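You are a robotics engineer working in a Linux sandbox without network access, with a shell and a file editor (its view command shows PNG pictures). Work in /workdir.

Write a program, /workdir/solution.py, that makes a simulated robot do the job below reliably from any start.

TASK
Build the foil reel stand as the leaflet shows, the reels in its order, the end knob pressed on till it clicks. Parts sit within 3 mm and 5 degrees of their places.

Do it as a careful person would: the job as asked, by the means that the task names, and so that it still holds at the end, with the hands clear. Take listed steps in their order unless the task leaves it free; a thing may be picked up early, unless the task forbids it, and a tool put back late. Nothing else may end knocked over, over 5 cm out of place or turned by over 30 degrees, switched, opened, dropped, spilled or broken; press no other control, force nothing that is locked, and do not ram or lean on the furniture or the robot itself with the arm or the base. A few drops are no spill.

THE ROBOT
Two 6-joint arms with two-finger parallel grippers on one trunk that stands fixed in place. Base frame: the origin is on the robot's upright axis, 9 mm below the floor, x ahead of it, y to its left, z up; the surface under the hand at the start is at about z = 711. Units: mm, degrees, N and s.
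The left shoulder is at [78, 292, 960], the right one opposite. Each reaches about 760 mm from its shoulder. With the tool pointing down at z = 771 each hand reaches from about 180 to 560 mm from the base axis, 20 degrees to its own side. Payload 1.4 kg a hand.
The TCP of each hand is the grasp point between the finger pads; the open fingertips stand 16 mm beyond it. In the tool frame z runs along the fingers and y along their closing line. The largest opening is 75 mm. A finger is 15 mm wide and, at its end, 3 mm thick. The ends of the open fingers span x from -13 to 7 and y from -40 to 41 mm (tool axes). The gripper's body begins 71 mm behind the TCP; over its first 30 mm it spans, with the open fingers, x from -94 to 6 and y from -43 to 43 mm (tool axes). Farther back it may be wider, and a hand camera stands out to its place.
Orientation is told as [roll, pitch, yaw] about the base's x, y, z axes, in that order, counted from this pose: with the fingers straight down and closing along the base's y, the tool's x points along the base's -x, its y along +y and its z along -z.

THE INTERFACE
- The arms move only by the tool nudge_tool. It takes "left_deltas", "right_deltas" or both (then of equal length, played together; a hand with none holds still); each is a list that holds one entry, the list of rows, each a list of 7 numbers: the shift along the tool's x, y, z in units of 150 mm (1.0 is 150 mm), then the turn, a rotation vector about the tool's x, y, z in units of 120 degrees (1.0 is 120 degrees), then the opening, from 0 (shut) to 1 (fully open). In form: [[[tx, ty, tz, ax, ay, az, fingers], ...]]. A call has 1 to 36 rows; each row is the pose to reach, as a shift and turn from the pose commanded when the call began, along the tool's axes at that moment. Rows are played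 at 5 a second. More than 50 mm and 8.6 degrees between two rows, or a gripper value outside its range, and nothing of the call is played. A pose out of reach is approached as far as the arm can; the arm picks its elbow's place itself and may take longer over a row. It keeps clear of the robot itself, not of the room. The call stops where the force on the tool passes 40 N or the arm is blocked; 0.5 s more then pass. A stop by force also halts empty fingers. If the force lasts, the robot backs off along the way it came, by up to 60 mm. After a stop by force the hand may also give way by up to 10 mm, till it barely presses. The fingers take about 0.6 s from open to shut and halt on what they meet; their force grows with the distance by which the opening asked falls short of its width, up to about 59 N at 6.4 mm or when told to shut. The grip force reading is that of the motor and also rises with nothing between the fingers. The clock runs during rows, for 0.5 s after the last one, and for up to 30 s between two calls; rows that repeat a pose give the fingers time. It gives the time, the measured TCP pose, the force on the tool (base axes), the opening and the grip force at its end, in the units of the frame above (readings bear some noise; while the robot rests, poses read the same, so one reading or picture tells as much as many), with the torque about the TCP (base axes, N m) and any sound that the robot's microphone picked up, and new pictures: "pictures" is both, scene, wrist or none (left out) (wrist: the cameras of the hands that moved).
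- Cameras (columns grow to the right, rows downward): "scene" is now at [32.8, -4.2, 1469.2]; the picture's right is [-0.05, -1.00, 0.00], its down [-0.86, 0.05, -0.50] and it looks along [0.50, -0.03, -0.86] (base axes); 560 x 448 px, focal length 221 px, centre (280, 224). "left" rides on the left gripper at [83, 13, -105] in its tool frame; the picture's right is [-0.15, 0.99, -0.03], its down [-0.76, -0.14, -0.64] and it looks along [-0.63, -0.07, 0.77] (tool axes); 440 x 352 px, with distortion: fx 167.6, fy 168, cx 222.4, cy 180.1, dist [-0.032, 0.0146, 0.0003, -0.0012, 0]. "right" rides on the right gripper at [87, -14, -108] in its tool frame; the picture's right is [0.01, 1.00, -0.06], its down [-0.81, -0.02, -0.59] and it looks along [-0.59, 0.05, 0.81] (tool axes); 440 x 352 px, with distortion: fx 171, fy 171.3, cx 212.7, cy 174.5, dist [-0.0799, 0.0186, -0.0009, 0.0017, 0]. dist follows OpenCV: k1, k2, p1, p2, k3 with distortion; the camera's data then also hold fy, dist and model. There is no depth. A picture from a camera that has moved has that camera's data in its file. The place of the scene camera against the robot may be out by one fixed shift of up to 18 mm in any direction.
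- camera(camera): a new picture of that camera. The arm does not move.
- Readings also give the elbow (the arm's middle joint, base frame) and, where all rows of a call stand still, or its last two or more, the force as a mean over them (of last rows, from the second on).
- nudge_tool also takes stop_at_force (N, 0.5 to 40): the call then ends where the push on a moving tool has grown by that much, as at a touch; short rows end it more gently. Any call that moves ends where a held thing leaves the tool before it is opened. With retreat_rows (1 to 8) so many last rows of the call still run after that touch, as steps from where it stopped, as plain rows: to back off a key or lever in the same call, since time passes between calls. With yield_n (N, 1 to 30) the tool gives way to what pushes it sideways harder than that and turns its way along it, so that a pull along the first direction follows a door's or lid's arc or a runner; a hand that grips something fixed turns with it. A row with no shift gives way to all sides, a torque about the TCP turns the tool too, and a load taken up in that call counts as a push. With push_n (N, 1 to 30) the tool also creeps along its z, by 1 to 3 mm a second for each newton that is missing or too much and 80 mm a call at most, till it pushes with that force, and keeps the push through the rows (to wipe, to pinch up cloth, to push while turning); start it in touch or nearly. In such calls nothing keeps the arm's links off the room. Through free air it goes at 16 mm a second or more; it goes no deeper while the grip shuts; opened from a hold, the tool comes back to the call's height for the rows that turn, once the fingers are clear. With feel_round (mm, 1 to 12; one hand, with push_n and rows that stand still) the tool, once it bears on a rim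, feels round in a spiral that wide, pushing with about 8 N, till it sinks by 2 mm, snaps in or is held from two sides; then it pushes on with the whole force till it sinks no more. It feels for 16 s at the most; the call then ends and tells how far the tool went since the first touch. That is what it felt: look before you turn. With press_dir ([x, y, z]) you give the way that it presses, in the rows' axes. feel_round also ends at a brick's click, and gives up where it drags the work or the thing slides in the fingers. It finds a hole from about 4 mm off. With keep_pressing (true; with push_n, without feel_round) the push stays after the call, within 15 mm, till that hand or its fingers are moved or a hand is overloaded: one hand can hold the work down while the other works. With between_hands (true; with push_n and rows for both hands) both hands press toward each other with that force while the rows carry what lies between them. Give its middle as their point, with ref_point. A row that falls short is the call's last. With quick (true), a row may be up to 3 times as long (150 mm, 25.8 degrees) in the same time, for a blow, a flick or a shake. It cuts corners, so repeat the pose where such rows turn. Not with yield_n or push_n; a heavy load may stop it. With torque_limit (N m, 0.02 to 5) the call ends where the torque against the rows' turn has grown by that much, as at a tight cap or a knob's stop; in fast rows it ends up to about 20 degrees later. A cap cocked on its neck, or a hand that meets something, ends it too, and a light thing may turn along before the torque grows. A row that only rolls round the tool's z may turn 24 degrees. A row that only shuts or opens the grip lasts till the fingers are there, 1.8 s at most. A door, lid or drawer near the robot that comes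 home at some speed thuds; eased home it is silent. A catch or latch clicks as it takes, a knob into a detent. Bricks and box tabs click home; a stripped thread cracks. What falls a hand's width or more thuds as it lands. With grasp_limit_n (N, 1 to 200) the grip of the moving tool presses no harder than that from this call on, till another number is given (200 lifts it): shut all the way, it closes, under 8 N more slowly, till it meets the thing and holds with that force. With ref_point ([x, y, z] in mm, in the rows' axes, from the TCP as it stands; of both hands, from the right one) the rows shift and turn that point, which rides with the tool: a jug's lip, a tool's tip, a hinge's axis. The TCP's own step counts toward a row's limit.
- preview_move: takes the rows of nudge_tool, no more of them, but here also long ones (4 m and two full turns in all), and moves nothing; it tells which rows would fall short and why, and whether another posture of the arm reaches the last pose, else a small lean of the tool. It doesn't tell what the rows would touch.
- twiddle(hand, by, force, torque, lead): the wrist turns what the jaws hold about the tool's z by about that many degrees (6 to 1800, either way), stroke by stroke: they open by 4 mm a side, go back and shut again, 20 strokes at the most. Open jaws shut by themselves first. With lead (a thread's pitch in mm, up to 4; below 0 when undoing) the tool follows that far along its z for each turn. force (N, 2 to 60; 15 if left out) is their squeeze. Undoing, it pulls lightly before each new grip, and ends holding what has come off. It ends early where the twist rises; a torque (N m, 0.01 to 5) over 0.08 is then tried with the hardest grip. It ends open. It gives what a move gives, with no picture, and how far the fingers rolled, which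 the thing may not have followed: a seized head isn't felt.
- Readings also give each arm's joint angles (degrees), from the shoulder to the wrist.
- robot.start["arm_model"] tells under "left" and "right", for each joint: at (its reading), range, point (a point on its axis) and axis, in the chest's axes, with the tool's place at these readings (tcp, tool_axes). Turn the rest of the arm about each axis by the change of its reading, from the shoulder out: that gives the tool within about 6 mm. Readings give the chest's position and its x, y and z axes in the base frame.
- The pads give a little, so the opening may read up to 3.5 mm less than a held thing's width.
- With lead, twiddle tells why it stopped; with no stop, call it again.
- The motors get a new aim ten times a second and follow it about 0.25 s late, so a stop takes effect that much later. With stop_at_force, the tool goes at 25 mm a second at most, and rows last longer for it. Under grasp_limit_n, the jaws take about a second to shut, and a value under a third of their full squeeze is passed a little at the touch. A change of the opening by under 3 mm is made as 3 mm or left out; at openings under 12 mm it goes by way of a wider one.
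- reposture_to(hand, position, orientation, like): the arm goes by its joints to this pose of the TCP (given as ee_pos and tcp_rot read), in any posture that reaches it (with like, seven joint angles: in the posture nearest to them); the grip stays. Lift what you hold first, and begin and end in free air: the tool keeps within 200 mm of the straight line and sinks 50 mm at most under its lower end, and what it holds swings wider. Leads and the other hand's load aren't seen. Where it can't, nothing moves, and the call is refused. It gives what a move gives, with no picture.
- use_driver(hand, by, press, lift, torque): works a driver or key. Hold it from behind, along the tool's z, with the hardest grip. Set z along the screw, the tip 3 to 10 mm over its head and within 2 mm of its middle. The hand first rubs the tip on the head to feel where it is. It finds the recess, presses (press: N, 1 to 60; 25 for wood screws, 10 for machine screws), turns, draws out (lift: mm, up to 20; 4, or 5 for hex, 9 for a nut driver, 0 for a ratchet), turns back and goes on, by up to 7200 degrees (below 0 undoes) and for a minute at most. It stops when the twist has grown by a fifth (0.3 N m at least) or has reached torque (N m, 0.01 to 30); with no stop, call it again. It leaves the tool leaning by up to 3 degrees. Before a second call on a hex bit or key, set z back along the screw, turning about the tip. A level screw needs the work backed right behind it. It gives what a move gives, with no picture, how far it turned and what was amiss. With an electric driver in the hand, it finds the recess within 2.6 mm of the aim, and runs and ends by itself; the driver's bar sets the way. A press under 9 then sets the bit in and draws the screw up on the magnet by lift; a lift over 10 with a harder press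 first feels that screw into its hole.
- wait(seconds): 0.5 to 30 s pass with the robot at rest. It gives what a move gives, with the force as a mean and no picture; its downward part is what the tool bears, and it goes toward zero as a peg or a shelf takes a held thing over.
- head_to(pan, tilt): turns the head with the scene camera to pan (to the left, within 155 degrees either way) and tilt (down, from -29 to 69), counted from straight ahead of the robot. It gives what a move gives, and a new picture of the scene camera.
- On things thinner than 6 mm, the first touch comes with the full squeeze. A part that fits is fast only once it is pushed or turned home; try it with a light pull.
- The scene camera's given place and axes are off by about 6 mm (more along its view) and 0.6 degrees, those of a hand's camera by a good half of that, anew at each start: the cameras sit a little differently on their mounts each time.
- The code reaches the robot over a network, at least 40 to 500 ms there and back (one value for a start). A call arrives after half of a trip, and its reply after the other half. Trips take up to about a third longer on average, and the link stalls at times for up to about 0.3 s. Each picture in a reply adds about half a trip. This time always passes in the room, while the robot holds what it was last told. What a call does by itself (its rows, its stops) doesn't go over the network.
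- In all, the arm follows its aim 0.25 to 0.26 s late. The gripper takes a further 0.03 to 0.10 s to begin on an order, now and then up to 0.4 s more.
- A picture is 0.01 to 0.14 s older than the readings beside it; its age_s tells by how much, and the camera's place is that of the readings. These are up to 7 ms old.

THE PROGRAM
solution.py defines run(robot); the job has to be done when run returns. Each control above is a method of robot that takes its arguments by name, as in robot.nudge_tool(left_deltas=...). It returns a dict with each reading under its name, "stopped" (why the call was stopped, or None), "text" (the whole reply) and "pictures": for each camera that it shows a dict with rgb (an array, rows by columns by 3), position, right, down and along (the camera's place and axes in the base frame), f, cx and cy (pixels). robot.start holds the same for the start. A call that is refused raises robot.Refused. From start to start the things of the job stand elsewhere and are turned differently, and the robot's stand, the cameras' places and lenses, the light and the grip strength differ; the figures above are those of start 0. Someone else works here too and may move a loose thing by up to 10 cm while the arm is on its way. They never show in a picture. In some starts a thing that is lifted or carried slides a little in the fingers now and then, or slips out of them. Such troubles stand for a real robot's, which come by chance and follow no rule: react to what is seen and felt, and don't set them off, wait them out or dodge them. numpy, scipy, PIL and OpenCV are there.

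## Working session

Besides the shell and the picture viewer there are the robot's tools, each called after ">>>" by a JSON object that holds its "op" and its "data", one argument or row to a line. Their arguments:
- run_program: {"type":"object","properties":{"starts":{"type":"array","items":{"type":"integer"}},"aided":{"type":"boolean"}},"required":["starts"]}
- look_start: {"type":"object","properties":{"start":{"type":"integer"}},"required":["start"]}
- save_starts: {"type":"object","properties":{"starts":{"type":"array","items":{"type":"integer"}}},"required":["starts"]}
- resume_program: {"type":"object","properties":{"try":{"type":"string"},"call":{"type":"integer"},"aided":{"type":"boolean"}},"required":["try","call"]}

Start 0 reads:
time: 0.0
left_ee_pos: [365.6, 147.9, 929.8]
left_tcp_rot: [-0.4, -0.7, -1.0]
left_force: [0.4, 0.7, 0.1]
left_ft_torque: [0.01, -0.01, -0.02]
left_finger_gap: 75.1
left_gripper_force: 0.2
left_joint angles: [23.6, 24.1, 0.0, 86.5, 68.6, 89.9, 22.6]
left_elbow: [176.9, 248.9, 1201.0]
right_ee_pos: [311.1, -128.2, 992.4]
right_tcp_rot: [-0.6, -1.0, 0.9]
right_force: [-0.1, 0.3, 0.3]
right_ft_torque: [0.0, 0.02, 0.0]
right_finger_gap: 75.1
right_gripper_force: 0.1
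right_joint angles: [30.8, 14.9, 0.0, 84.7, 79.9, 91.1, 30.0]
right_elbow: [135.1, -254.9, 1215.0]
chest position: [0.0, 0.0, 960.1]
chest axes: [[1.0, 0.0001, 0.0], [-0.0001, 1.0, 0.0], [0.0, 0.0, 1.0]]
head pan, tilt: [-3.0, 59.7]
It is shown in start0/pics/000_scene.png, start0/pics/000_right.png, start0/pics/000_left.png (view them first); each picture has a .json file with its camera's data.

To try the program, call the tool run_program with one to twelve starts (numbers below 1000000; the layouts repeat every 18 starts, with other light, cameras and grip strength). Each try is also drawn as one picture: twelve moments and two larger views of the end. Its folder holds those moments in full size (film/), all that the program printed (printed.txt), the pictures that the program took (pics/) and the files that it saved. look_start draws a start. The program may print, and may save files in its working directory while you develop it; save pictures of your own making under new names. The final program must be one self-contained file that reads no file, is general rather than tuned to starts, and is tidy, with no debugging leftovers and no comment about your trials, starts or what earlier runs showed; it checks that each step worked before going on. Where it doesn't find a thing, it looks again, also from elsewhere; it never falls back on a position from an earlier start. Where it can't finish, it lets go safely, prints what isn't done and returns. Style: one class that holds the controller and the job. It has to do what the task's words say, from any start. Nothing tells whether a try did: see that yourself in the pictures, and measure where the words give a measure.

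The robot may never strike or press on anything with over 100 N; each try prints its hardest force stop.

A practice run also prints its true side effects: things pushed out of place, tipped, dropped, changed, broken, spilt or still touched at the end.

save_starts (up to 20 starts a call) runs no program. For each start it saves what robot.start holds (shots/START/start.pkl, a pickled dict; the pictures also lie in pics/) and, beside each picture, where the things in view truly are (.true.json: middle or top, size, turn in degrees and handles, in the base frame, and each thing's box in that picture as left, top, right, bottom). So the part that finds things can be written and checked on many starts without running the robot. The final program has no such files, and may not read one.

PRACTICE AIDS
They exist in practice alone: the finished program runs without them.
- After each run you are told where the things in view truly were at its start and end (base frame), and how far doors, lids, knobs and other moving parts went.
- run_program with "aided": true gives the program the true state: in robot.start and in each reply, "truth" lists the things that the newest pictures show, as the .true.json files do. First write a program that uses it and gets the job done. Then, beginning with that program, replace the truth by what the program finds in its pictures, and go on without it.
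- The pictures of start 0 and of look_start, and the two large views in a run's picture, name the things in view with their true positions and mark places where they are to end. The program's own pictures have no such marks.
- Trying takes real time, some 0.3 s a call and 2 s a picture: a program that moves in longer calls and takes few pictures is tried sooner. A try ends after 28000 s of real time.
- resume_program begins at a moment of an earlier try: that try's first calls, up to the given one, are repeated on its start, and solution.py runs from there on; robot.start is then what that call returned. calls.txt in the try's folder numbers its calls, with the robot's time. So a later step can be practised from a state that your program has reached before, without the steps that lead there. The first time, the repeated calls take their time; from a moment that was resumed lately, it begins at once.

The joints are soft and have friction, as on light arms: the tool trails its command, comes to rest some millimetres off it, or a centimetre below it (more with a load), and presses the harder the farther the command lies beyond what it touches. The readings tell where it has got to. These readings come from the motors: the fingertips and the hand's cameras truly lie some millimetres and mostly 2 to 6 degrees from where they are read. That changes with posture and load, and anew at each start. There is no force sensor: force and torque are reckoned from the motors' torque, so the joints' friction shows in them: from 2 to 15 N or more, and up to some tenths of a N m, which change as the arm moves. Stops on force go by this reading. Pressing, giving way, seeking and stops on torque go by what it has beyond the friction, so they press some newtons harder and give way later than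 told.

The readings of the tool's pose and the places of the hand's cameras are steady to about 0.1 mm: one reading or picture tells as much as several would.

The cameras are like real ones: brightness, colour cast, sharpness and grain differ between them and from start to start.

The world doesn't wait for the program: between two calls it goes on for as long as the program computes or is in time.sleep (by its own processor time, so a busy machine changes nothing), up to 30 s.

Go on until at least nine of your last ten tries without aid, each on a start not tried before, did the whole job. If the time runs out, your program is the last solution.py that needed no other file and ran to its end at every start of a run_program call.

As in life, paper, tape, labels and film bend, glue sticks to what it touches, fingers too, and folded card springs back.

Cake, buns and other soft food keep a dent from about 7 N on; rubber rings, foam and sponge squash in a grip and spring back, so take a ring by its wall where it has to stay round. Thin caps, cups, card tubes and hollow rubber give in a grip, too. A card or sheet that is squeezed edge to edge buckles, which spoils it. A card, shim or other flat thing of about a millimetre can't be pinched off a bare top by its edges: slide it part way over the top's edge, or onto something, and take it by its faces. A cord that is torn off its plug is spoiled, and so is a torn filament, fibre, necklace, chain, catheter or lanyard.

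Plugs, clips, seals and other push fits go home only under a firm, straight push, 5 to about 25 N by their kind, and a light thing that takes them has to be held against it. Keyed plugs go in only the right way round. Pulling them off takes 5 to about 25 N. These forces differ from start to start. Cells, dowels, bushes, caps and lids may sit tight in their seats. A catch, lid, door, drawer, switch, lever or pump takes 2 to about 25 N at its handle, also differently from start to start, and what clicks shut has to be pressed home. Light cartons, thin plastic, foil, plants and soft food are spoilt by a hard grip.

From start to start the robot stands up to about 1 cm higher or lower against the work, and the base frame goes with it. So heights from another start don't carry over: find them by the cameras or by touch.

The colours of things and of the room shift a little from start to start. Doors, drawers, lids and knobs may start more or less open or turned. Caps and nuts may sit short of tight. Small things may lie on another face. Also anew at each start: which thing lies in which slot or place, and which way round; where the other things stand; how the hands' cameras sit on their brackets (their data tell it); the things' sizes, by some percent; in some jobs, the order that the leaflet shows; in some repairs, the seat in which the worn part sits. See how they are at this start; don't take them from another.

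```bash
cd /workdir; ls -laR . | head -50; cat start0/pics/*.json; nproc; python3 -V
```

```text
.:
total 16
drwxr-xr-x  4 agent agent 4096 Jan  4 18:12 .
drwxr-xr-x 22 root  root  4096 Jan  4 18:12 ..
drwxr-xr-x  2 agent agent 4096 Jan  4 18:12 pics
drwxr-xr-x  3 agent agent 4096 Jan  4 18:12 start0

./pics:
total 8
drwxr-xr-x 2 agent agent 4096 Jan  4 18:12 .
drwxr-xr-x 4 agent agent 4096 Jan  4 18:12 ..

./start0:
total 12
drwxr-xr-x 3 agent agent 4096 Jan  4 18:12 .
drwxr-xr-x 4 agent agent 4096 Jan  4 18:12 ..
drwxr-xr-x 2 agent agent 4096 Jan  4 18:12 pics

./start0/pics:
total 972
drwxr-xr-x 2 agent agent   4096 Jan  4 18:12 .
drwxr-xr-x 3 agent agent   4096 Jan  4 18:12 ..
-rw-r--r-- 1 agent agent    274 Jan  1  1970 000_left.json
-rw-r--r-- 1 agent agent 244212 Jan  1  1970 000_left.png
-rw-r--r-- 1 agent agent    275 Jan  1  1970 000_right.json
-rw-r--r-- 1 agent agent 255667 Jan  1  1970 000_right.png
-rw-r--r-- 1 agent agent    195 Jan  1  1970 000_scene.json
-rw-r--r-- 1 agent agent 470549 Jan  1  1970 000_scene.png
{"position": [281.7, 164.0, 1034.4], "right": [0.1712, 0.9849, 0.0264], "down": [0.7465, -0.1472, 0.6489], "along": [0.643, -0.0914, -0.7604], "f": 167.6, "cx": 222.4, "cy": 180.1, "fy": 168.0, "dist": [-0.032, 0.0146, 0.0003, -0.0012, 0], "model": "radial", "age_s": 0.045}{"position": [224.0, -141.9, 1099.2], "right": [-0.0294, 0.9984, 0.0481], "down": [0.7974, -0.0056, 0.6033], "along": [0.6027, 0.056, -0.796], "f": 171.0, "cx": 212.7, "cy": 174.5, "fy": 171.3, "dist": [-0.0799, 0.0186, -0.0009, 0.0017, 0], "model": "radial", "age_s": 0.029}{"position": [32.8, -4.2, 1469.2], "right": [-0.0528, -0.9986, 0.0], "down": [-0.8626, 0.0456, -0.5038], "along": [0.5031, -0.0266, -0.8638], "f": 221.0, "cx": 280.0, "cy": 224.0, "age_s": 0.013}2
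Python 3.13.15
```

View /workdir/start0/pics/000_scene.png

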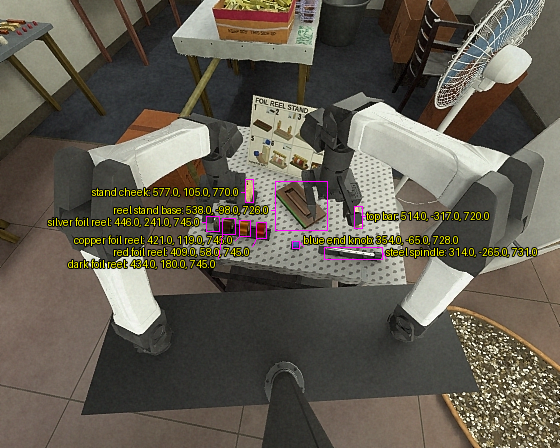

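View /workdir/start0/pics/000_right.png

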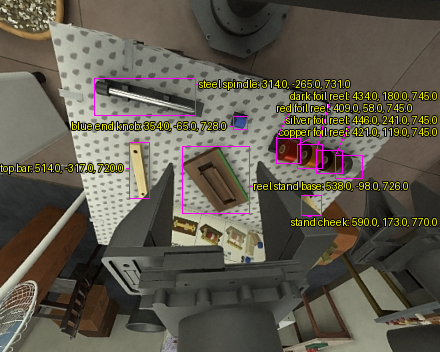

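View /workdir/start0/pics/000_left.png

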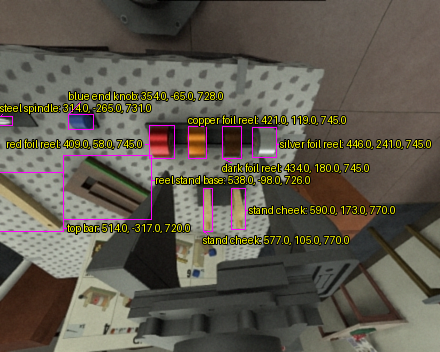

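>>> {"op": "save_starts", "data": {
  "starts": [0,1,2,3,4,5,6,7,8,9,10,11,12,13,14,15,16,17]
}}

```text
shots/0: start.pkl, pics/000_scene.true.json, pics/000_right.true.json, pics/000_left.true.json
shots/1: start.pkl, pics/000_scene.true.json, pics/000_right.true.json, pics/000_left.true.json
shots/2: start.pkl, pics/000_scene.true.json, pics/000_right.true.json, pics/000_left.true.json
shots/3: start.pkl, pics/000_scene.true.json, pics/000_right.true.json, pics/000_left.true.json
shots/4: start.pkl, pics/000_scene.true.json, pics/000_right.true.json, pics/000_left.true.json
shots/5: start.pkl, pics/000_scene.true.json, pics/000_right.true.json, pics/000_left.true.json
shots/6: start.pkl, pics/000_scene.true.json, pics/000_right.true.json, pics/000_left.true.json
shots/7: start.pkl, pics/000_scene.true.json, pics/000_right.true.json, pics/000_left.true.json
shots/8: start.pkl, pics/000_scene.true.json, pics/000_right.true.json, pics/000_left.true.json
shots/9: start.pkl, pics/000_scene.true.json, pics/000_right.true.json, pics/000_left.true.json
shots/10: start.pkl, pics/000_scene.true.json, pics/000_right.true.json, pics/000_left.true.json
shots/11: start.pkl, pics/000_scene.true.json, pics/000_right.true.json, pics/000_left.true.json
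shots/12: start.pkl, pics/000_scene.true.json, pics/000_right.true.json, pics/000_left.true.json
shots/13: start.pkl, pics/000_scene.true.json, pics/000_right.true.json, pics/000_left.true.json
shots/14: start.pkl, pics/000_scene.true.json, pics/000_right.true.json, pics/000_left.true.json
shots/15: start.pkl, pics/000_scene.true.json, pics/000_right.true.json, pics/000_left.true.json
shots/16: start.pkl, pics/000_scene.true.json, pics/000_right.true.json, pics/000_left.true.json
shots/17: start.pkl, pics/000_scene.true.json, pics/000_right.true.json, pics/000_left.true.json
```

>>> {"op": "look_start", "data": {
  "start": 0
}}

```text
time: 0.0
left_ee_pos: [365.6, 147.9, 929.8]
left_tcp_rot: [-0.4, -0.7, -1.0]
left_force: [0.4, 0.7, 0.1]
left_ft_torque: [0.01, -0.01, -0.02]
left_finger_gap: 75.1
left_gripper_force: 0.2
left_joint angles: [23.6, 24.1, 0.0, 86.5, 68.6, 89.9, 22.6]
left_elbow: [176.9, 248.9, 1201.0]
right_ee_pos: [311.1, -128.2, 992.4]
right_tcp_rot: [-0.6, -1.0, 0.9]
right_force: [-0.1, 0.3, 0.3]
right_ft_torque: [0.0, 0.02, 0.0]
right_finger_gap: 75.1
right_gripper_force: 0.1
right_joint angles: [30.8, 14.9, 0.0, 84.7, 79.9, 91.1, 30.0]
right_elbow: [135.1, -254.9, 1215.0]
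chest position: [0.0, 0.0, 960.1]
chest axes: [[1.0, 0.0001, 0.0], [-0.0001, 1.0, 0.0], [0.0, 0.0, 1.0]]
head pan, tilt: [-3.0, 59.7]
pictures: runs/002_start0/pics/000_scene.png, runs/002_start0/pics/000_right.png, runs/002_start0/pics/000_left.png
```

```bash
cd /workdir; ls shots/0 shots/0/pics runs/*; cat shots/0/pics/000_scene.true.json; echo; python3 -c "
import pickle,pprint
d=pickle.load(open('shots/0/start.pkl','rb'))
for k,v in d.items():
    if k=='pictures':
        for c,p in v.items(): print(c,{a:(b if a!='rgb' else b.shape) for a,b in p.items()})
    else: print(k); pprint.pprint(v)
"; pip list 2>/dev/null; free -g; which gcc g++ cc
```

```text
runs/002_start0:
pics

shots/0:
pics
start.pkl

shots/0/pics:
000_left.json
000_left.png
000_left.true.json
000_right.json
000_right.png
000_right.true.json
000_scene.json
000_scene.png
000_scene.true.json
{"time_s": 0.0, "things": [{"name": "reel stand base", "centre": [538.0, -98.0, 726.0], "size": [207.0, 109.0, 30.0], "yaw": -148.0, "tilt": 0, "foot_top_z": [711.0, 740.0], "box": [275, 181, 327, 230]}, {"name": "stand cheek", "centre": [590.0, 173.0, 770.0], "size": [16.0, 55.0, 111.0], "yaw": -101.0, "tilt": 0, "foot_top_z": [715.0, 825.0]}, {"name": "stand cheek", "centre": [577.0, 105.0, 770.0], "size": [16.0, 55.0, 111.0], "yaw": -101.0, "tilt": 0, "foot_top_z": [715.0, 825.0], "box": [245, 179, 253, 202]}, {"name": "copper foil reel", "centre": [421.0, 119.0, 745.0], "size": [55.0, 55.0, 30.0], "yaw": -68.0, "tilt": 90, "foot_top_z": [717.0, 772.0], "box": [239, 220, 250, 236]}, {"name": "silver foil reel", "centre": [446.0, 241.0, 745.0], "size": [55.0, 55.0, 30.0], "yaw": 78.0, "tilt": 90, "foot_top_z": [717.0, 772.0], "box": [206, 216, 219, 231]}, {"name": "red foil reel", "centre": [409.0, 58.0, 745.0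], "size": [55.0, 55.0, 30.0], "yaw": -70.0, "tilt": 90, "foot_top_z": [717.0, 772.0], "box": [256, 222, 266, 238]}, {"name": "dark foil reel", "centre": [434.0, 180.0, 745.0], "size": [55.0, 55.0, 30.0], "yaw": -70.0, "tilt": 90, "foot_top_z": [717.0, 772.0], "box": [222, 218, 235, 234]}, {"name": "steel spindle", "centre": [314.0, -265.0, 731.0], "size": [26.0, 26.0, 201.0], "yaw": 171.0, "tilt": 90, "foot_top_z": [719.0, 744.0], "box": [324, 247, 382, 259]}, {"name": "top bar", "centre": [514.0, -317.0, 720.0], "size": [182.0, 26.0, 18.0], "yaw": -2.0, "tilt": 0, "foot_top_z": [711.0, 729.0], "box": [354, 206, 362, 228]}, {"name": "blue end knob", "centre": [354.0, -65.0, 728.0], "size": [26.0, 26.0, 22.0], "yaw": 79.0, "tilt": 90, "foot_top_z": [715.0, 741.0], "box": [292, 241, 299, 248]}]}
stopped
None
text
('time: 0.0\n'
 'left_ee_pos: [365.6, 147.9, 929.8]\n'
 'left_tcp_rot: [-0.4, -0.7, -1.0]\n'
 'left_force: [0.4, 0.7, 0.1]\n'
 'left_ft_torque: [0.01, -0.01, -0.02]\n'
 'left_finger_gap: 75.1\n'
 'left_gripper_force: 0.2\n'
 'left_joint angles: [23.6, 24.1, 0.0, 86.5, 68.6, 89.9, 22.6]\n'
 'left_elbow: [176.9, 248.9, 1201.0]\n'
 'right_ee_pos: [311.1, -128.2, 992.4]\n'
 'right_tcp_rot: [-0.6, -1.0, 0.9]\n'
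 'right_force: [-0.1, 0.3, 0.3]\n'
 'right_ft_torque: [0.0, 0.02, 0.0]\n'
 'right_finger_gap: 75.1\n'
 'right_gripper_force: 0.1\n'
 'right_joint angles: [30.8, 14.9, 0.0, 84.7, 79.9, 91.1, 30.0]\n'
 'right_elbow: [135.1, -254.9, 1215.0]\n'
 'chest position: [0.0, 0.0, 960.1]\n'
 'chest axes: [[1.0, 0.0001, 0.0], [-0.0001, 1.0, 0.0], [0.0, 0.0, 1.0]]\n'
 'head pan, tilt: [-3.0, 59.7]')
time
0.0
left_ee_pos
[365.6, 147.9, 929.8]
left_tcp_rot
[-0.4, -0.7, -1.0]
left_force
[0.4, 0.7, 0.1]
left_ft_torque
[0.01, -0.01, -0.02]
left_finger_gap
75.1
left_gripper_force
0.2
left_joint angles
[23.6, 24.1, 0.0, 86.5, 68.6, 89.9, 22.6]
left_elbow
[176.9, 248.9, 1201.0]
right_ee_pos
[311.1, -128.2, 992.4]
right_tcp_rot
[-0.6, -1.0, 0.9]
right_force
[-0.1, 0.3, 0.3]
right_ft_torque
[0.0, 0.02, 0.0]
right_finger_gap
75.1
right_gripper_force
0.1
right_joint angles
[30.8, 14.9, 0.0, 84.7, 79.9, 91.1, 30.0]
right_elbow
[135.1, -254.9, 1215.0]
chest position
[0.0, 0.0, 960.1]
chest axes
[[1.0, 0.0001, 0.0], [-0.0001, 1.0, 0.0], [0.0, 0.0, 1.0]]
head pan, tilt
[-3.0, 59.7]
scene {'position': array([  32.8,   -4.2, 1469.2]), 'right': array([-0.0528, -0.9986,  0.    ]), 'down': array([-0.8626,  0.0456, -0.5038]), 'along': array([ 0.5031, -0.0266, -0.8638]), 'f': 221.0, 'cx': 280.0, 'cy': 224.0, 'age_s': 0.013, 'rgb': (448, 560, 3)}
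right {'position': array([ 224. , -141.9, 1099.2]), 'right': array([-0.0294,  0.9984,  0.0481]), 'down': array([ 0.7974, -0.0056,  0.6033]), 'along': array([ 0.6027,  0.056 , -0.796 ]), 'f': 171.0, 'cx': 212.7, 'cy': 174.5, 'fy': 171.3, 'dist': array([-0.0799,  0.0186, -0.0009,  0.0017,  0.    ]), 'model': 'radial', 'age_s': 0.029, 'rgb': (352, 440, 3)}
left {'position': array([ 281.7,  164. , 1034.4]), 'right': array([0.1712, 0.9849, 0.0264]), 'down': array([ 0.7465, -0.1472,  0.6489]), 'along': array([ 0.643 , -0.0914, -0.7604]), 'f': 167.6, 'cx': 222.4, 'cy': 180.1, 'fy': 168.0, 'dist': array([-0.032 ,  0.0146,  0.0003, -0.0012,  0.    ]), 'model': 'radial', 'age_s': 0.045, 'rgb': (352, 440, 3)}
arm_model
{'left': {'at': [23.57, 24.11, 0.0, 86.54, 68.59, 89.88, 22.58],
          'axis': [[0.0, 0.0, -1.0],
                   [0.3999, 0.9165, 0.0],
                   [0.0, 0.0, 0.0],
                   [0.3999, 0.9165, 0.0],
                   [0.3999, 0.9165, 0.0],
                   [0.9165, -0.3999, 0.0132],
                   [-0.0113, 0.0071, 0.9999]],
          'point': [[60.0, 300.0, -40.9],
                    [78.3, 292.0, 0.0],
                    [78.3, 292.0, 0.0],
                    [177.2, 248.9, 241.0],
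                    [406.7, 148.7, 210.7],
                    [443.8, 132.5, 137.2],
                    [408.0, 148.1, 101.4]],
          'range': [[-148.0, 173.0],
                    [-88.0, 118.0],
                    [0.0, 0.0],
                    [2.0, 175.0],
                    [-88.0, 88.0],
                    [2.0, 178.0],
                    [-118.0, 118.0]],
          'slides': [False, False, False, False, False, False, False],
          'tcp': [365.5, 147.9, -30.1],
          'tool_axes': [[-0.9998, 0.0173, -0.0114],
                        [0.0174, 0.9998, -0.0069],
                        [0.0113, -0.0071, -0.9999]]},
 'right': {'at': [30.83, 14.87, 0.0, 84.69, 79.88, 91.05, 29.98],
           'axis': [[0.0, 0.0, 1.0],
                    [-0.5125, 0.8587, 0.0],
                    [0.0, 0.0, 0.0],
                    [-0.5125, 0.8587, 0.0],
                    [-0.5125, 0.8587, 0.0],
                    [-0.8587, -0.5125, -0.0098],
                    [0.0178, -0.0108, -0.9998]],
           'point': [[60.0, -300.0, -40.9],
                     [77.2, -289.7, 0.0],
                     [77.2, -289.7, 0.0],
                     [135.3, -255.0, 255.2],
                     [351.4, -126.1, 273.6],
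                     [385.9, -105.5, 200.0],
                     [352.6, -126.1, 164.4]],
           'range': [[-148.0, 173.0],
                     [-88.0, 118.0],
                     [0.0, 0.0],
                     [2.0, 175.0],
                     [-88.0, 88.0],
                     [2.0, 178.0],
                     [-118.0, 118.0]],
           'slides': [False, False, False, False, False, False, False],
           'tcp': [311.0, -128.2, 32.6],
           'tool_axes': [[-0.9997, -0.0148, -0.0177],
                         [-0.0146, 0.9998, -0.011],
                         [0.0178, -0.0108, -0.9998]]}}
               total        used        free      shared  buff/cache   available
Mem:               3           0           3           0           0           3
Swap:              0           0           0which: no gcc in (/usr/local/sbin:/usr/local/bin:/usr/sbin:/usr/bin:/sbin:/bin)
which: no g++ in (/usr/local/sbin:/usr/local/bin:/usr/sbin:/usr/bin:/sbin:/bin)
which: no cc in (/usr/local/sbin:/usr/local/bin:/usr/sbin:/usr/bin:/sbin:/bin)
```

```bash
cd /workdir; mkdir -p tmp; python3 -c "
import cv2, numpy as np
ims=[]
for s in range(18):
    im=cv2.imread(f'shots/{s}/pics/000_scene.png')[70:310,130:440]
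    ims.append(cv2.resize(im,None,fx=2,fy=2,interpolation=cv2.INTER_CUBIC))
for k in range(2):
    cv2.imwrite(f'tmp/m{k}.png',np.vstack([np.hstack(ims[k*9+i*3:k*9+i*3+3]) for i in range(3)]))
"
```

```text
(no output)
```

View /workdir/tmp/m0.png

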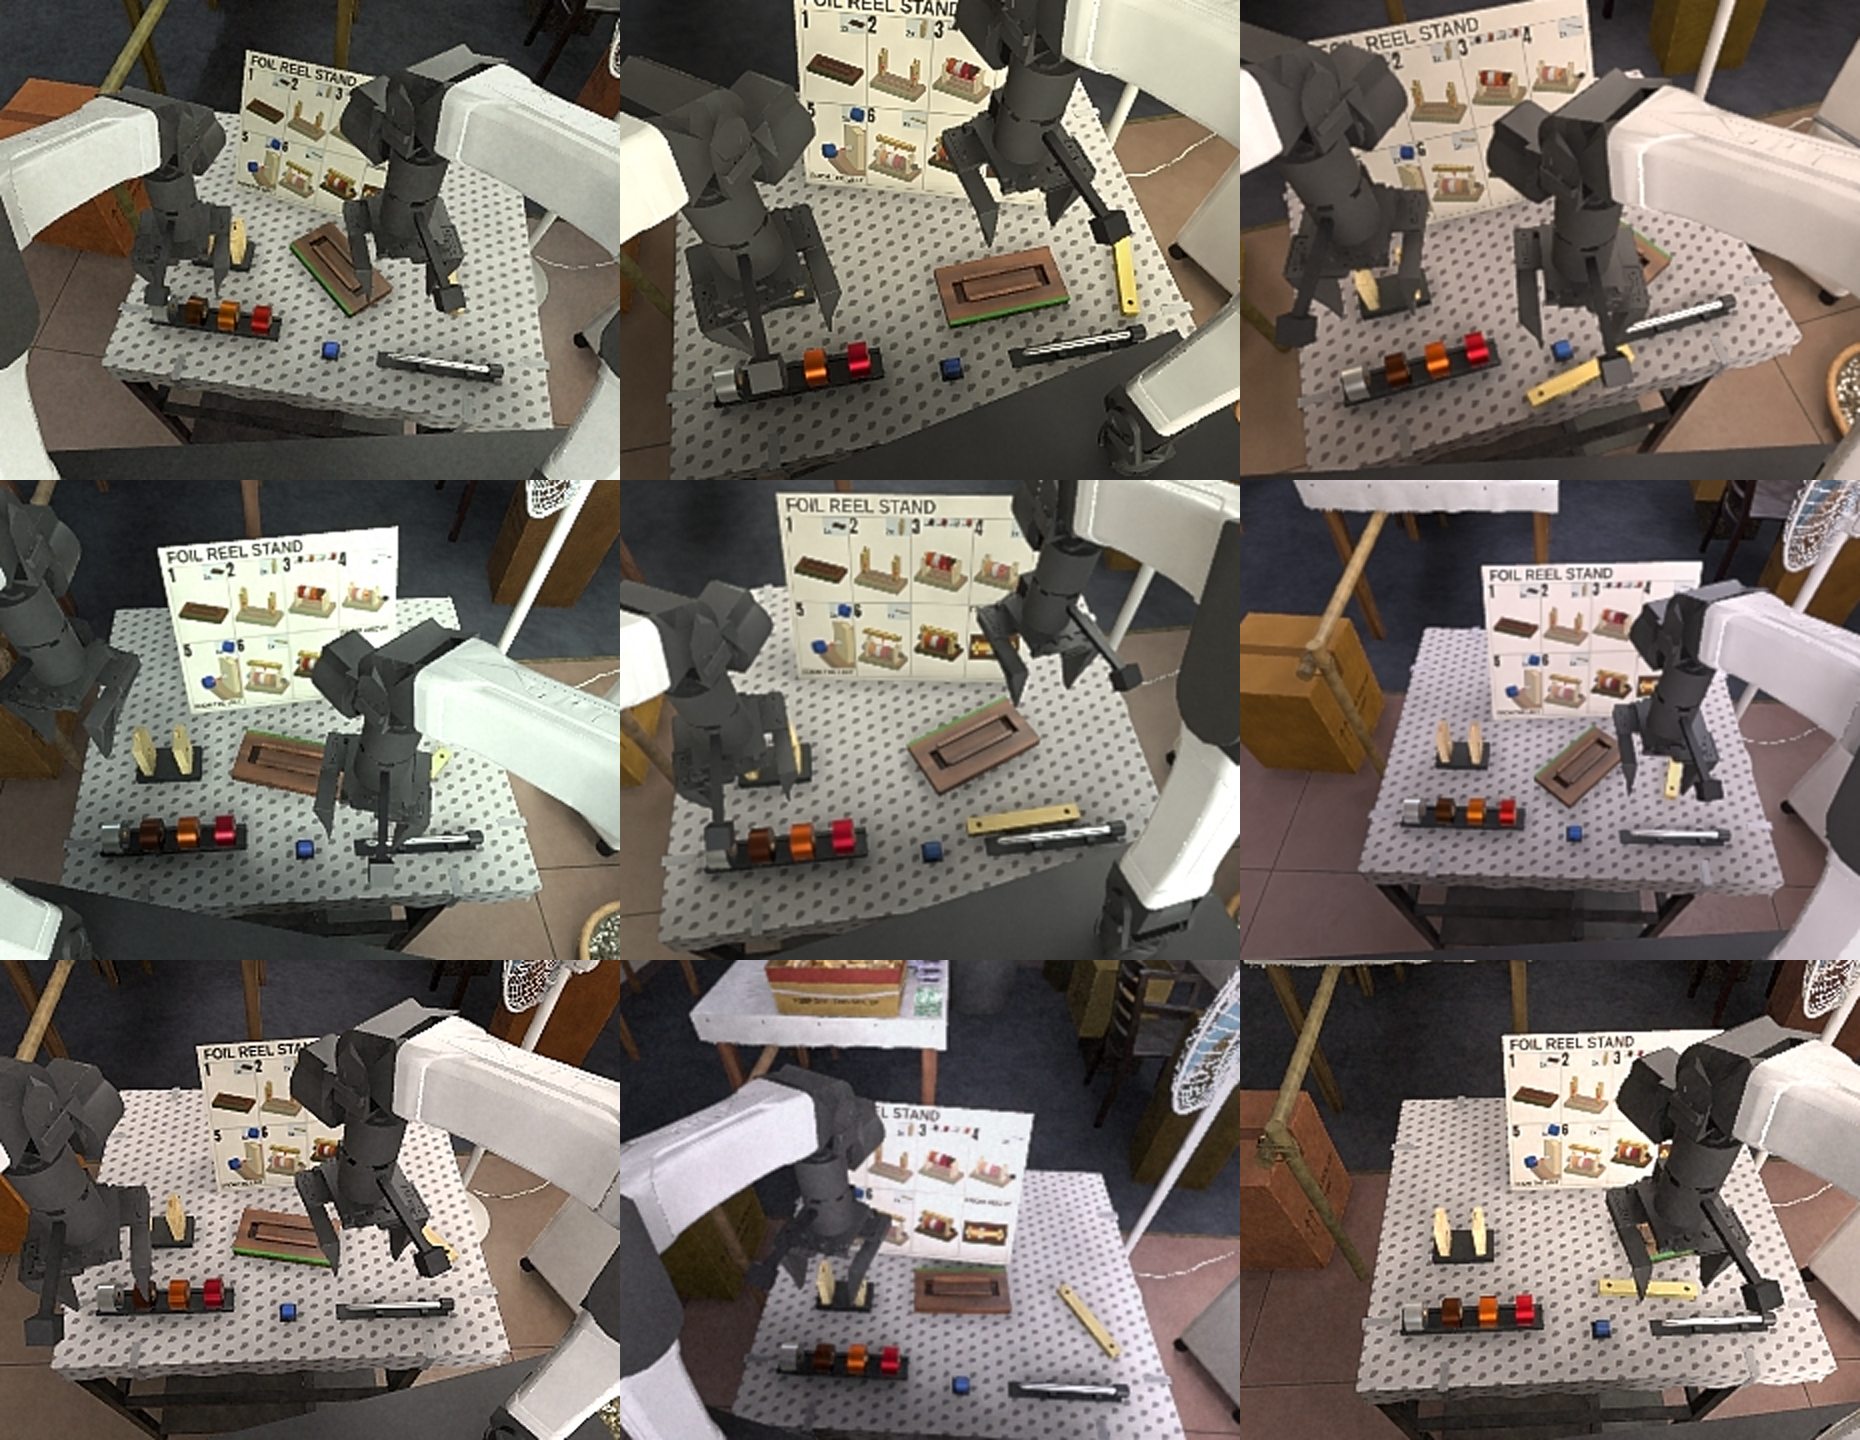

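View /workdir/tmp/m1.png

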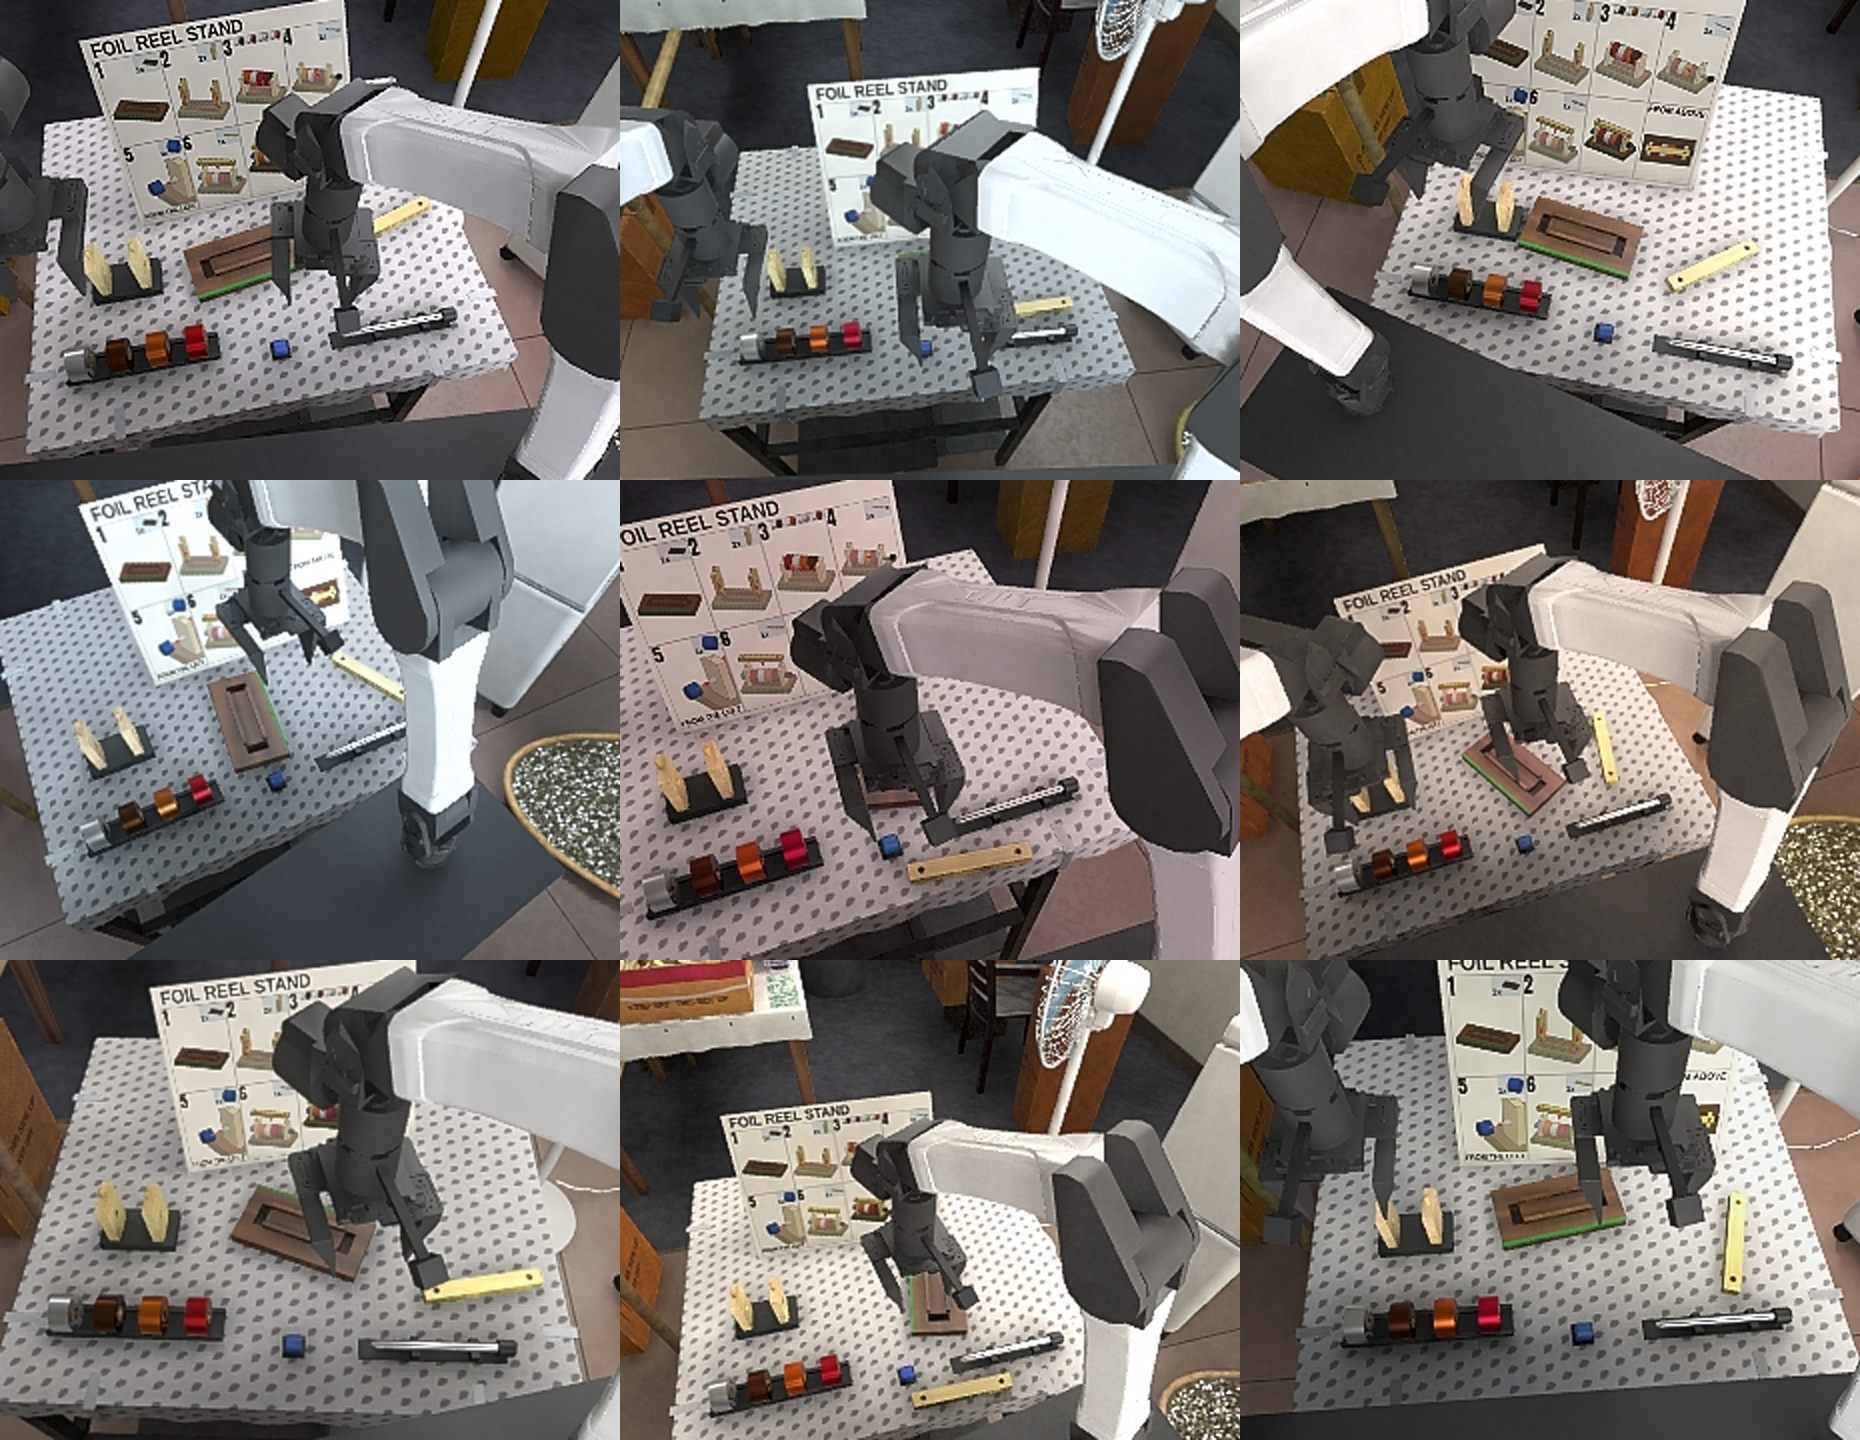

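```bash
cd /workdir; python3 -c "
import json
for s in range(18):
    T={}
    for c in ['scene','left','right']:
        for t in json.load(open(f'shots/{s}/pics/000_{c}.true.json'))['things']:
            T[(t['name'],tuple(t['centre']))]=t
    print('start',s)
    for k,t in T.items(): print('  ',t['name'][:14].ljust(14),*[int(a) for a in t['centre']],'|',*[int(a) for a in t['size']],'|',int(t['yaw']),t['tilt'],'|',*[int(a) for a in t['foot_top_z']], {a:b for a,b in t.items() if a not in ('name','centre','size','yaw','tilt','foot_top_z','box')} or '')
"; python3 -c "
import cv2,scipy,numpy,PIL;print(cv2.__version__,scipy.__version__,numpy.__version__)"; ls /usr/local/lib/python3.13/site-packages
```

```text
start 0
   reel stand bas 538 -98 726 | 207 109 30 | -148 0 | 711 740 
   stand cheek    590 173 770 | 16 55 111 | -101 0 | 715 825 
   stand cheek    577 105 770 | 16 55 111 | -101 0 | 715 825 
   copper foil re 421 119 745 | 55 55 30 | -68 90 | 717 772 
   silver foil re 446 241 745 | 55 55 30 | 78 90 | 717 772 
   red foil reel  409 58 745 | 55 55 30 | -70 90 | 717 772 
   dark foil reel 434 180 745 | 55 55 30 | -70 90 | 717 772 
   steel spindle  314 -265 731 | 26 26 201 | 171 90 | 719 744 
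   top bar        514 -317 720 | 182 26 18 | -2 0 | 711 729 
   blue end knob  354 -65 728 | 26 26 22 | 79 90 | 715 741 
start 1
   reel stand bas 360 -303 725 | 197 103 28 | -98 0 | 711 740 
   stand cheek    494 63 768 | 15 52 105 | -101 0 | 715 820 
   stand cheek    482 -1 768 | 15 52 105 | -101 0 | 715 820 
   copper foil re 326 10 744 | 52 52 28 | 141 90 | 717 770 
   silver foil re 350 132 744 | 52 52 28 | -116 90 | 717 770 
   red foil reel  315 -51 744 | 52 52 28 | 77 90 | 717 770 
   dark foil reel 338 71 744 | 52 52 28 | 141 90 | 717 770 
   steel spindle  222 -374 731 | 24 24 191 | -12 90 | 719 743 
   top bar        318 -507 720 | 172 24 17 | 155 0 | 711 728 
   blue end knob  260 -175 727 | 24 24 21 | -101 89 | 715 740 
   leaflet        670 -303 846 | 425 195 269 | -119 0 | 711 980 
start 2
   reel stand bas 575 -166 710 | 205 108 29 | 42 0 | 695 724 
   stand cheek    485 250 754 | 16 55 109 | -76 0 | 699 808 
   stand cheek    501 183 754 | 16 55 109 | -76 0 | 699 808 
   red foil reel  369 70 729 | 55 55 29 | -88 90 | 701 756 
   silver foil re 325 251 729 | 55 55 29 | -98 90 | 701 756 
   copper foil re 354 130 729 | 55 55 29 | -88 90 | 701 756 
   dark foil reel 339 191 729 | 55 55 29 | -88 90 | 701 756 
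   steel spindle  418 -263 716 | 25 25 199 | -166 90 | 703 728 
   top bar        324 -92 704 | 180 25 18 | 114 0 | 695 713 
   blue end knob  370 -65 712 | 25 25 22 | 104 90 | 699 725 
start 3
   reel stand bas 499 123 716 | 207 108 30 | 88 0 | 701 731 
   stand cheek    447 383 760 | 16 55 110 | -76 0 | 705 815 
   stand cheek    463 316 760 | 16 55 110 | -76 0 | 705 815 
   red foil reel  332 202 735 | 55 55 30 | -75 90 | 707 763 
   silver foil re 287 383 735 | 55 55 30 | -74 90 | 707 763 
   copper foil re 317 262 735 | 55 55 30 | -74 90 | 707 763 
   dark foil reel 302 323 735 | 55 55 30 | -74 90 | 707 763 
   steel spindle  384 -131 722 | 26 26 201 | 7 90 | 709 735 
   top bar        504 -120 710 | 181 26 18 | -30 0 | 701 719 
   blue end knob  334 67 718 | 26 26 22 | 104 90 | 705 731 
start 4
   reel stand bas 445 -272 722 | 208 109 30 | 103 0 | 707 737 
   stand cheek    513 100 767 | 16 56 111 | -101 0 | 711 822 
   stand cheek    500 31 767 | 16 56 111 | -101 0 | 711 822 
   copper foil re 344 45 741 | 56 56 30 | 71 90 | 714 769 
   silver foil re 368 167 741 | 56 56 30 | -104 90 | 714 769 
   red foil reel  333 -16 741 | 56 56 30 | 102 90 | 714 769 
   dark foil reel 356 106 741 | 56 56 30 | 71 90 | 714 769 
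   steel spindle  239 -340 728 | 26 26 202 | -11 90 | 715 741 
   top bar        285 -296 716 | 182 26 18 | -99 0 | 707 725 
   blue end knob  278 -140 724 | 26 26 22 | 159 90 | 712 737 
   leaflet        711 -241 841 | 425 195 268 | -109 0 | 707 976 
start 5
   reel stand bas 569 -137 713 | 200 105 29 | 133 0 | 698 727 
   stand cheek    612 159 755 | 15 53 107 | -95 0 | 702 809 
   stand cheek    606 92 755 | 15 53 107 | -95 0 | 702 809 
   copper foil re 450 88 731 | 53 53 29 | 80 90 | 704 758 
   silver foil re 461 211 731 | 53 53 29 | 87 90 | 704 758 
   red foil reel  445 26 731 | 53 53 29 | 80 90 | 704 758 
   dark foil reel 456 150 731 | 53 53 29 | 80 90 | 704 758 
   steel spindle  386 -305 718 | 25 25 195 | -6 90 | 706 731 
   top bar        559 -340 707 | 176 25 17 | 160 0 | 698 715 
   blue end knob  403 -103 714 | 25 25 21 | -95 90 | 702 727 
start 6
   reel stand bas 543 -124 709 | 202 106 29 | -113 0 | 694 723 
   stand cheek    620 148 752 | 15 54 108 | -102 0 | 698 806 
   stand cheek    607 82 752 | 15 54 108 | -102 0 | 698 806 
   red foil reel  439 36 727 | 54 54 29 | -113 90 | 700 754 
   silver foil re 477 218 727 | 54 54 29 | 74 90 | 700 754 
   copper foil re 451 97 727 | 54 54 29 | -113 90 | 700 754 
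   dark foil reel 464 158 727 | 54 54 29 | -113 90 | 700 754 
   steel spindle  341 -286 714 | 25 25 196 | 170 90 | 702 727 
   top bar        496 -393 703 | 177 25 17 | -157 0 | 694 712 
   blue end knob  382 -87 711 | 25 25 21 | -102 90 | 698 723 
start 7
   reel stand bas 570 87 716 | 203 107 29 | 106 0 | 701 730 
   stand cheek    476 354 759 | 16 54 108 | -76 0 | 705 814 
   stand cheek    492 288 759 | 16 54 108 | -76 0 | 705 814 
   copper foil re 345 235 735 | 54 54 29 | 20 90 | 707 762 
   silver foil re 316 356 735 | 54 54 29 | 7 90 | 707 762 
   red foil reel  360 175 735 | 54 54 29 | 20 90 | 707 762 
   dark foil reel 331 296 735 | 54 54 29 | 20 90 | 707 762 
   steel spindle  409 -158 722 | 25 25 198 | -166 90 | 709 734 
   top bar        574 -179 710 | 178 25 17 | 42 0 | 701 719 
   blue end knob  361 40 718 | 25 25 21 | -76 90 | 705 730 
start 8
   reel stand bas 554 -326 721 | 203 107 29 | -83 0 | 707 736 
   stand cheek    570 117 765 | 16 54 108 | -94 0 | 710 819 
   stand cheek    565 50 765 | 16 54 108 | -94 0 | 710 819 
   copper foil re 410 43 740 | 54 54 29 | 2 90 | 713 767 
   silver foil re 418 167 740 | 54 54 29 | -10 90 | 713 767 
   red foil reel  405 -18 740 | 54 54 29 | 2 90 | 713 767 
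   dark foil reel 414 105 740 | 54 54 29 | 2 90 | 713 767 
   steel spindle  352 -351 727 | 25 25 198 | 177 90 | 714 739 
   top bar        435 -247 715 | 178 25 17 | 80 0 | 707 724 
   blue end knob  366 -148 723 | 25 25 21 | -94 90 | 710 736 
start 9
   reel stand bas 523 21 726 | 208 109 30 | -75 0 | 711 741 
   stand cheek    494 269 771 | 16 56 111 | -85 0 | 715 826 
   stand cheek    501 200 771 | 16 56 111 | -85 0 | 715 826 
   copper foil re 348 169 745 | 56 56 30 | 75 90 | 717 773 
   silver foil re 336 292 745 | 56 56 30 | 104 90 | 717 773 
   red foil reel  354 107 745 | 56 56 30 | 73 90 | 717 773 
   dark foil reel 342 230 745 | 56 56 30 | 73 90 | 717 773 
   steel spindle  356 -230 732 | 26 26 202 | -174 90 | 719 745 
   top bar        581 -260 720 | 183 26 18 | -65 0 | 711 729 
   blue end knob  337 -27 728 | 26 26 22 | 175 90 | 715 741 
start 10
   reel stand bas 610 -89 716 | 195 102 28 | 98 0 | 702 730 
   stand cheek    584 259 758 | 15 52 104 | -85 0 | 706 810 
   stand cheek    589 195 758 | 15 52 104 | -85 0 | 706 810 
   copper foil re 437 163 734 | 52 52 28 | 165 90 | 708 760 
   silver foil re 426 287 734 | 52 52 28 | 164 90 | 708 760 
   red foil reel  442 101 734 | 52 52 28 | 79 90 | 708 760 
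   dark foil reel 431 225 734 | 52 52 28 | 165 90 | 708 760 
   steel spindle  441 -235 721 | 24 24 189 | 4 90 | 709 733 
   top bar        508 -253 710 | 171 24 17 | 98 0 | 702 719 
   blue end knob  423 -33 718 | 24 24 20 | -85 89 | 705 730 
start 11
   reel stand bas 478 157 719 | 209 110 30 | -85 0 | 704 734 
   stand cheek    433 365 764 | 16 56 112 | -76 0 | 708 820 
   stand cheek    450 297 764 | 16 56 112 | -76 0 | 708 820 
   red foil reel  318 185 738 | 56 56 30 | 174 90 | 711 766 
   silver foil re 274 366 738 | 56 56 30 | 108 90 | 711 766 
   copper foil re 303 245 738 | 56 56 30 | 174 90 | 711 766 
   dark foil reel 288 305 738 | 56 56 30 | -92 90 | 711 766 
   steel spindle  368 -149 725 | 26 26 203 | 13 90 | 712 738 
   top bar        523 -82 713 | 183 26 18 | -39 0 | 704 722 
   blue end knob  320 50 721 | 26 26 22 | 104 90 | 708 734 
start 12
   reel stand bas 468 -243 721 | 209 109 30 | -16 0 | 706 736 
   stand cheek    552 30 766 | 16 56 111 | -100 0 | 710 822 
   stand cheek    540 -39 766 | 16 56 111 | -100 0 | 710 822 
   red foil reel  374 -90 741 | 56 56 30 | 81 90 | 713 768 
   silver foil re 405 93 741 | 56 56 30 | -11 90 | 713 768 
   copper foil re 385 -29 741 | 56 56 30 | 81 90 | 713 768 
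   dark foil reel 395 32 741 | 56 56 30 | 81 90 | 713 768 
   steel spindle  289 -417 727 | 26 26 203 | -10 90 | 714 740 
   top bar        409 -510 715 | 183 26 18 | -162 0 | 706 724 
   blue end knob  323 -215 724 | 26 26 22 | 80 90 | 711 737 
   leaflet        709 -374 848 | 449 206 284 | -101 0 | 706 990 
start 13
   reel stand bas 572 -132 726 | 206 108 29 | -11 0 | 711 741 
   stand cheek    576 202 770 | 16 55 110 | -87 0 | 715 825 
   stand cheek    580 134 770 | 16 55 110 | -87 0 | 715 825 
   red foil reel  429 48 745 | 55 55 29 | 102 90 | 717 772 
   silver foil re 420 233 745 | 55 55 29 | 90 90 | 717 772 
   copper foil re 426 109 745 | 55 55 29 | 102 90 | 717 772 
   dark foil reel 423 171 745 | 55 55 29 | 102 90 | 717 772 
   steel spindle  415 -289 732 | 25 25 200 | -4 90 | 719 744 
   top bar        345 -189 720 | 180 25 18 | 85 0 | 711 729 
   blue end knob  405 -86 728 | 25 25 22 | 93 90 | 715 741 
start 14
   reel stand bas 477 -119 713 | 205 108 29 | -151 0 | 699 728 
   stand cheek    492 185 757 | 16 55 110 | -90 0 | 703 812 
   stand cheek    492 117 757 | 16 55 110 | -90 0 | 703 812 
   red foil reel  338 37 732 | 55 55 29 | -107 90 | 705 760 
   silver foil re 337 223 732 | 55 55 29 | 123 90 | 705 760 
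   copper foil re 338 99 732 | 55 55 29 | -107 90 | 705 760 
   dark foil reel 337 161 732 | 55 55 29 | -108 90 | 705 760 
   steel spindle  310 -299 719 | 25 25 200 | -1 90 | 706 732 
   top bar        472 -325 707 | 180 25 18 | 168 0 | 699 716 
   blue end knob  309 -95 716 | 25 25 22 | 90 90 | 703 728 
start 15
   reel stand bas 508 -110 719 | 201 105 29 | 56 0 | 705 734 
   stand cheek    572 170 762 | 15 53 107 | -104 0 | 709 816 
   stand cheek    557 105 762 | 15 53 107 | -104 0 | 709 816 
   copper foil re 402 124 738 | 53 53 29 | -106 90 | 711 765 
   silver foil re 431 245 738 | 53 53 29 | -106 90 | 711 765 
   red foil reel  387 64 738 | 53 53 29 | -106 90 | 711 765 
   dark foil reel 417 185 738 | 53 53 29 | -106 90 | 711 765 
   steel spindle  278 -255 725 | 25 25 195 | -15 90 | 713 737 
   top bar        360 -344 714 | 176 25 17 | -93 0 | 705 722 
   blue end knob  327 -57 721 | 25 25 21 | -104 90 | 709 734 
start 16
   reel stand bas 484 -262 720 | 209 109 30 | 160 0 | 705 735 
   stand cheek    558 112 764 | 16 56 111 | -99 0 | 709 820 
   stand cheek    547 43 764 | 16 56 111 | -99 0 | 709 820 
   copper foil re 391 51 739 | 56 56 30 | -109 90 | 711 767 
   silver foil re 410 174 739 | 56 56 30 | 143 90 | 711 767 
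   red foil reel  382 -10 739 | 56 56 30 | -109 90 | 711 767 
   dark foil reel 401 112 739 | 56 56 30 | -109 90 | 711 767 
   steel spindle  301 -338 726 | 26 26 203 | -9 90 | 713 739 
   top bar        265 -217 714 | 183 26 18 | 80 0 | 705 723 
   blue end knob  332 -136 722 | 26 26 22 | 81 90 | 709 735 
   leaflet        772 -158 837 | 419 192 265 | -100 0 | 705 970 
start 17
   reel stand bas 499 -58 707 | 201 105 29 | -80 0 | 693 721 
   stand cheek    466 203 750 | 15 54 107 | -90 0 | 696 804 
   stand cheek    468 136 750 | 15 54 107 | -92 0 | 696 804 
   copper foil re 312 118 726 | 54 54 29 | -114 90 | 699 752 
   silver foil re 311 242 726 | 54 54 29 | 85 90 | 699 752 
   red foil reel  312 56 726 | 54 54 29 | -114 90 | 699 752 
   dark foil reel 311 180 726 | 54 54 29 | -118 90 | 699 752 
   steel spindle  285 -280 713 | 25 25 196 | -1 90 | 700 725 
   top bar        417 -330 701 | 176 25 17 | -16 0 | 693 710 
   blue end knob  283 -77 709 | 25 25 21 | -90 90 | 696 721 
   leaflet        692 -127 834 | 447 205 282 | -92 0 | 693 975 
```

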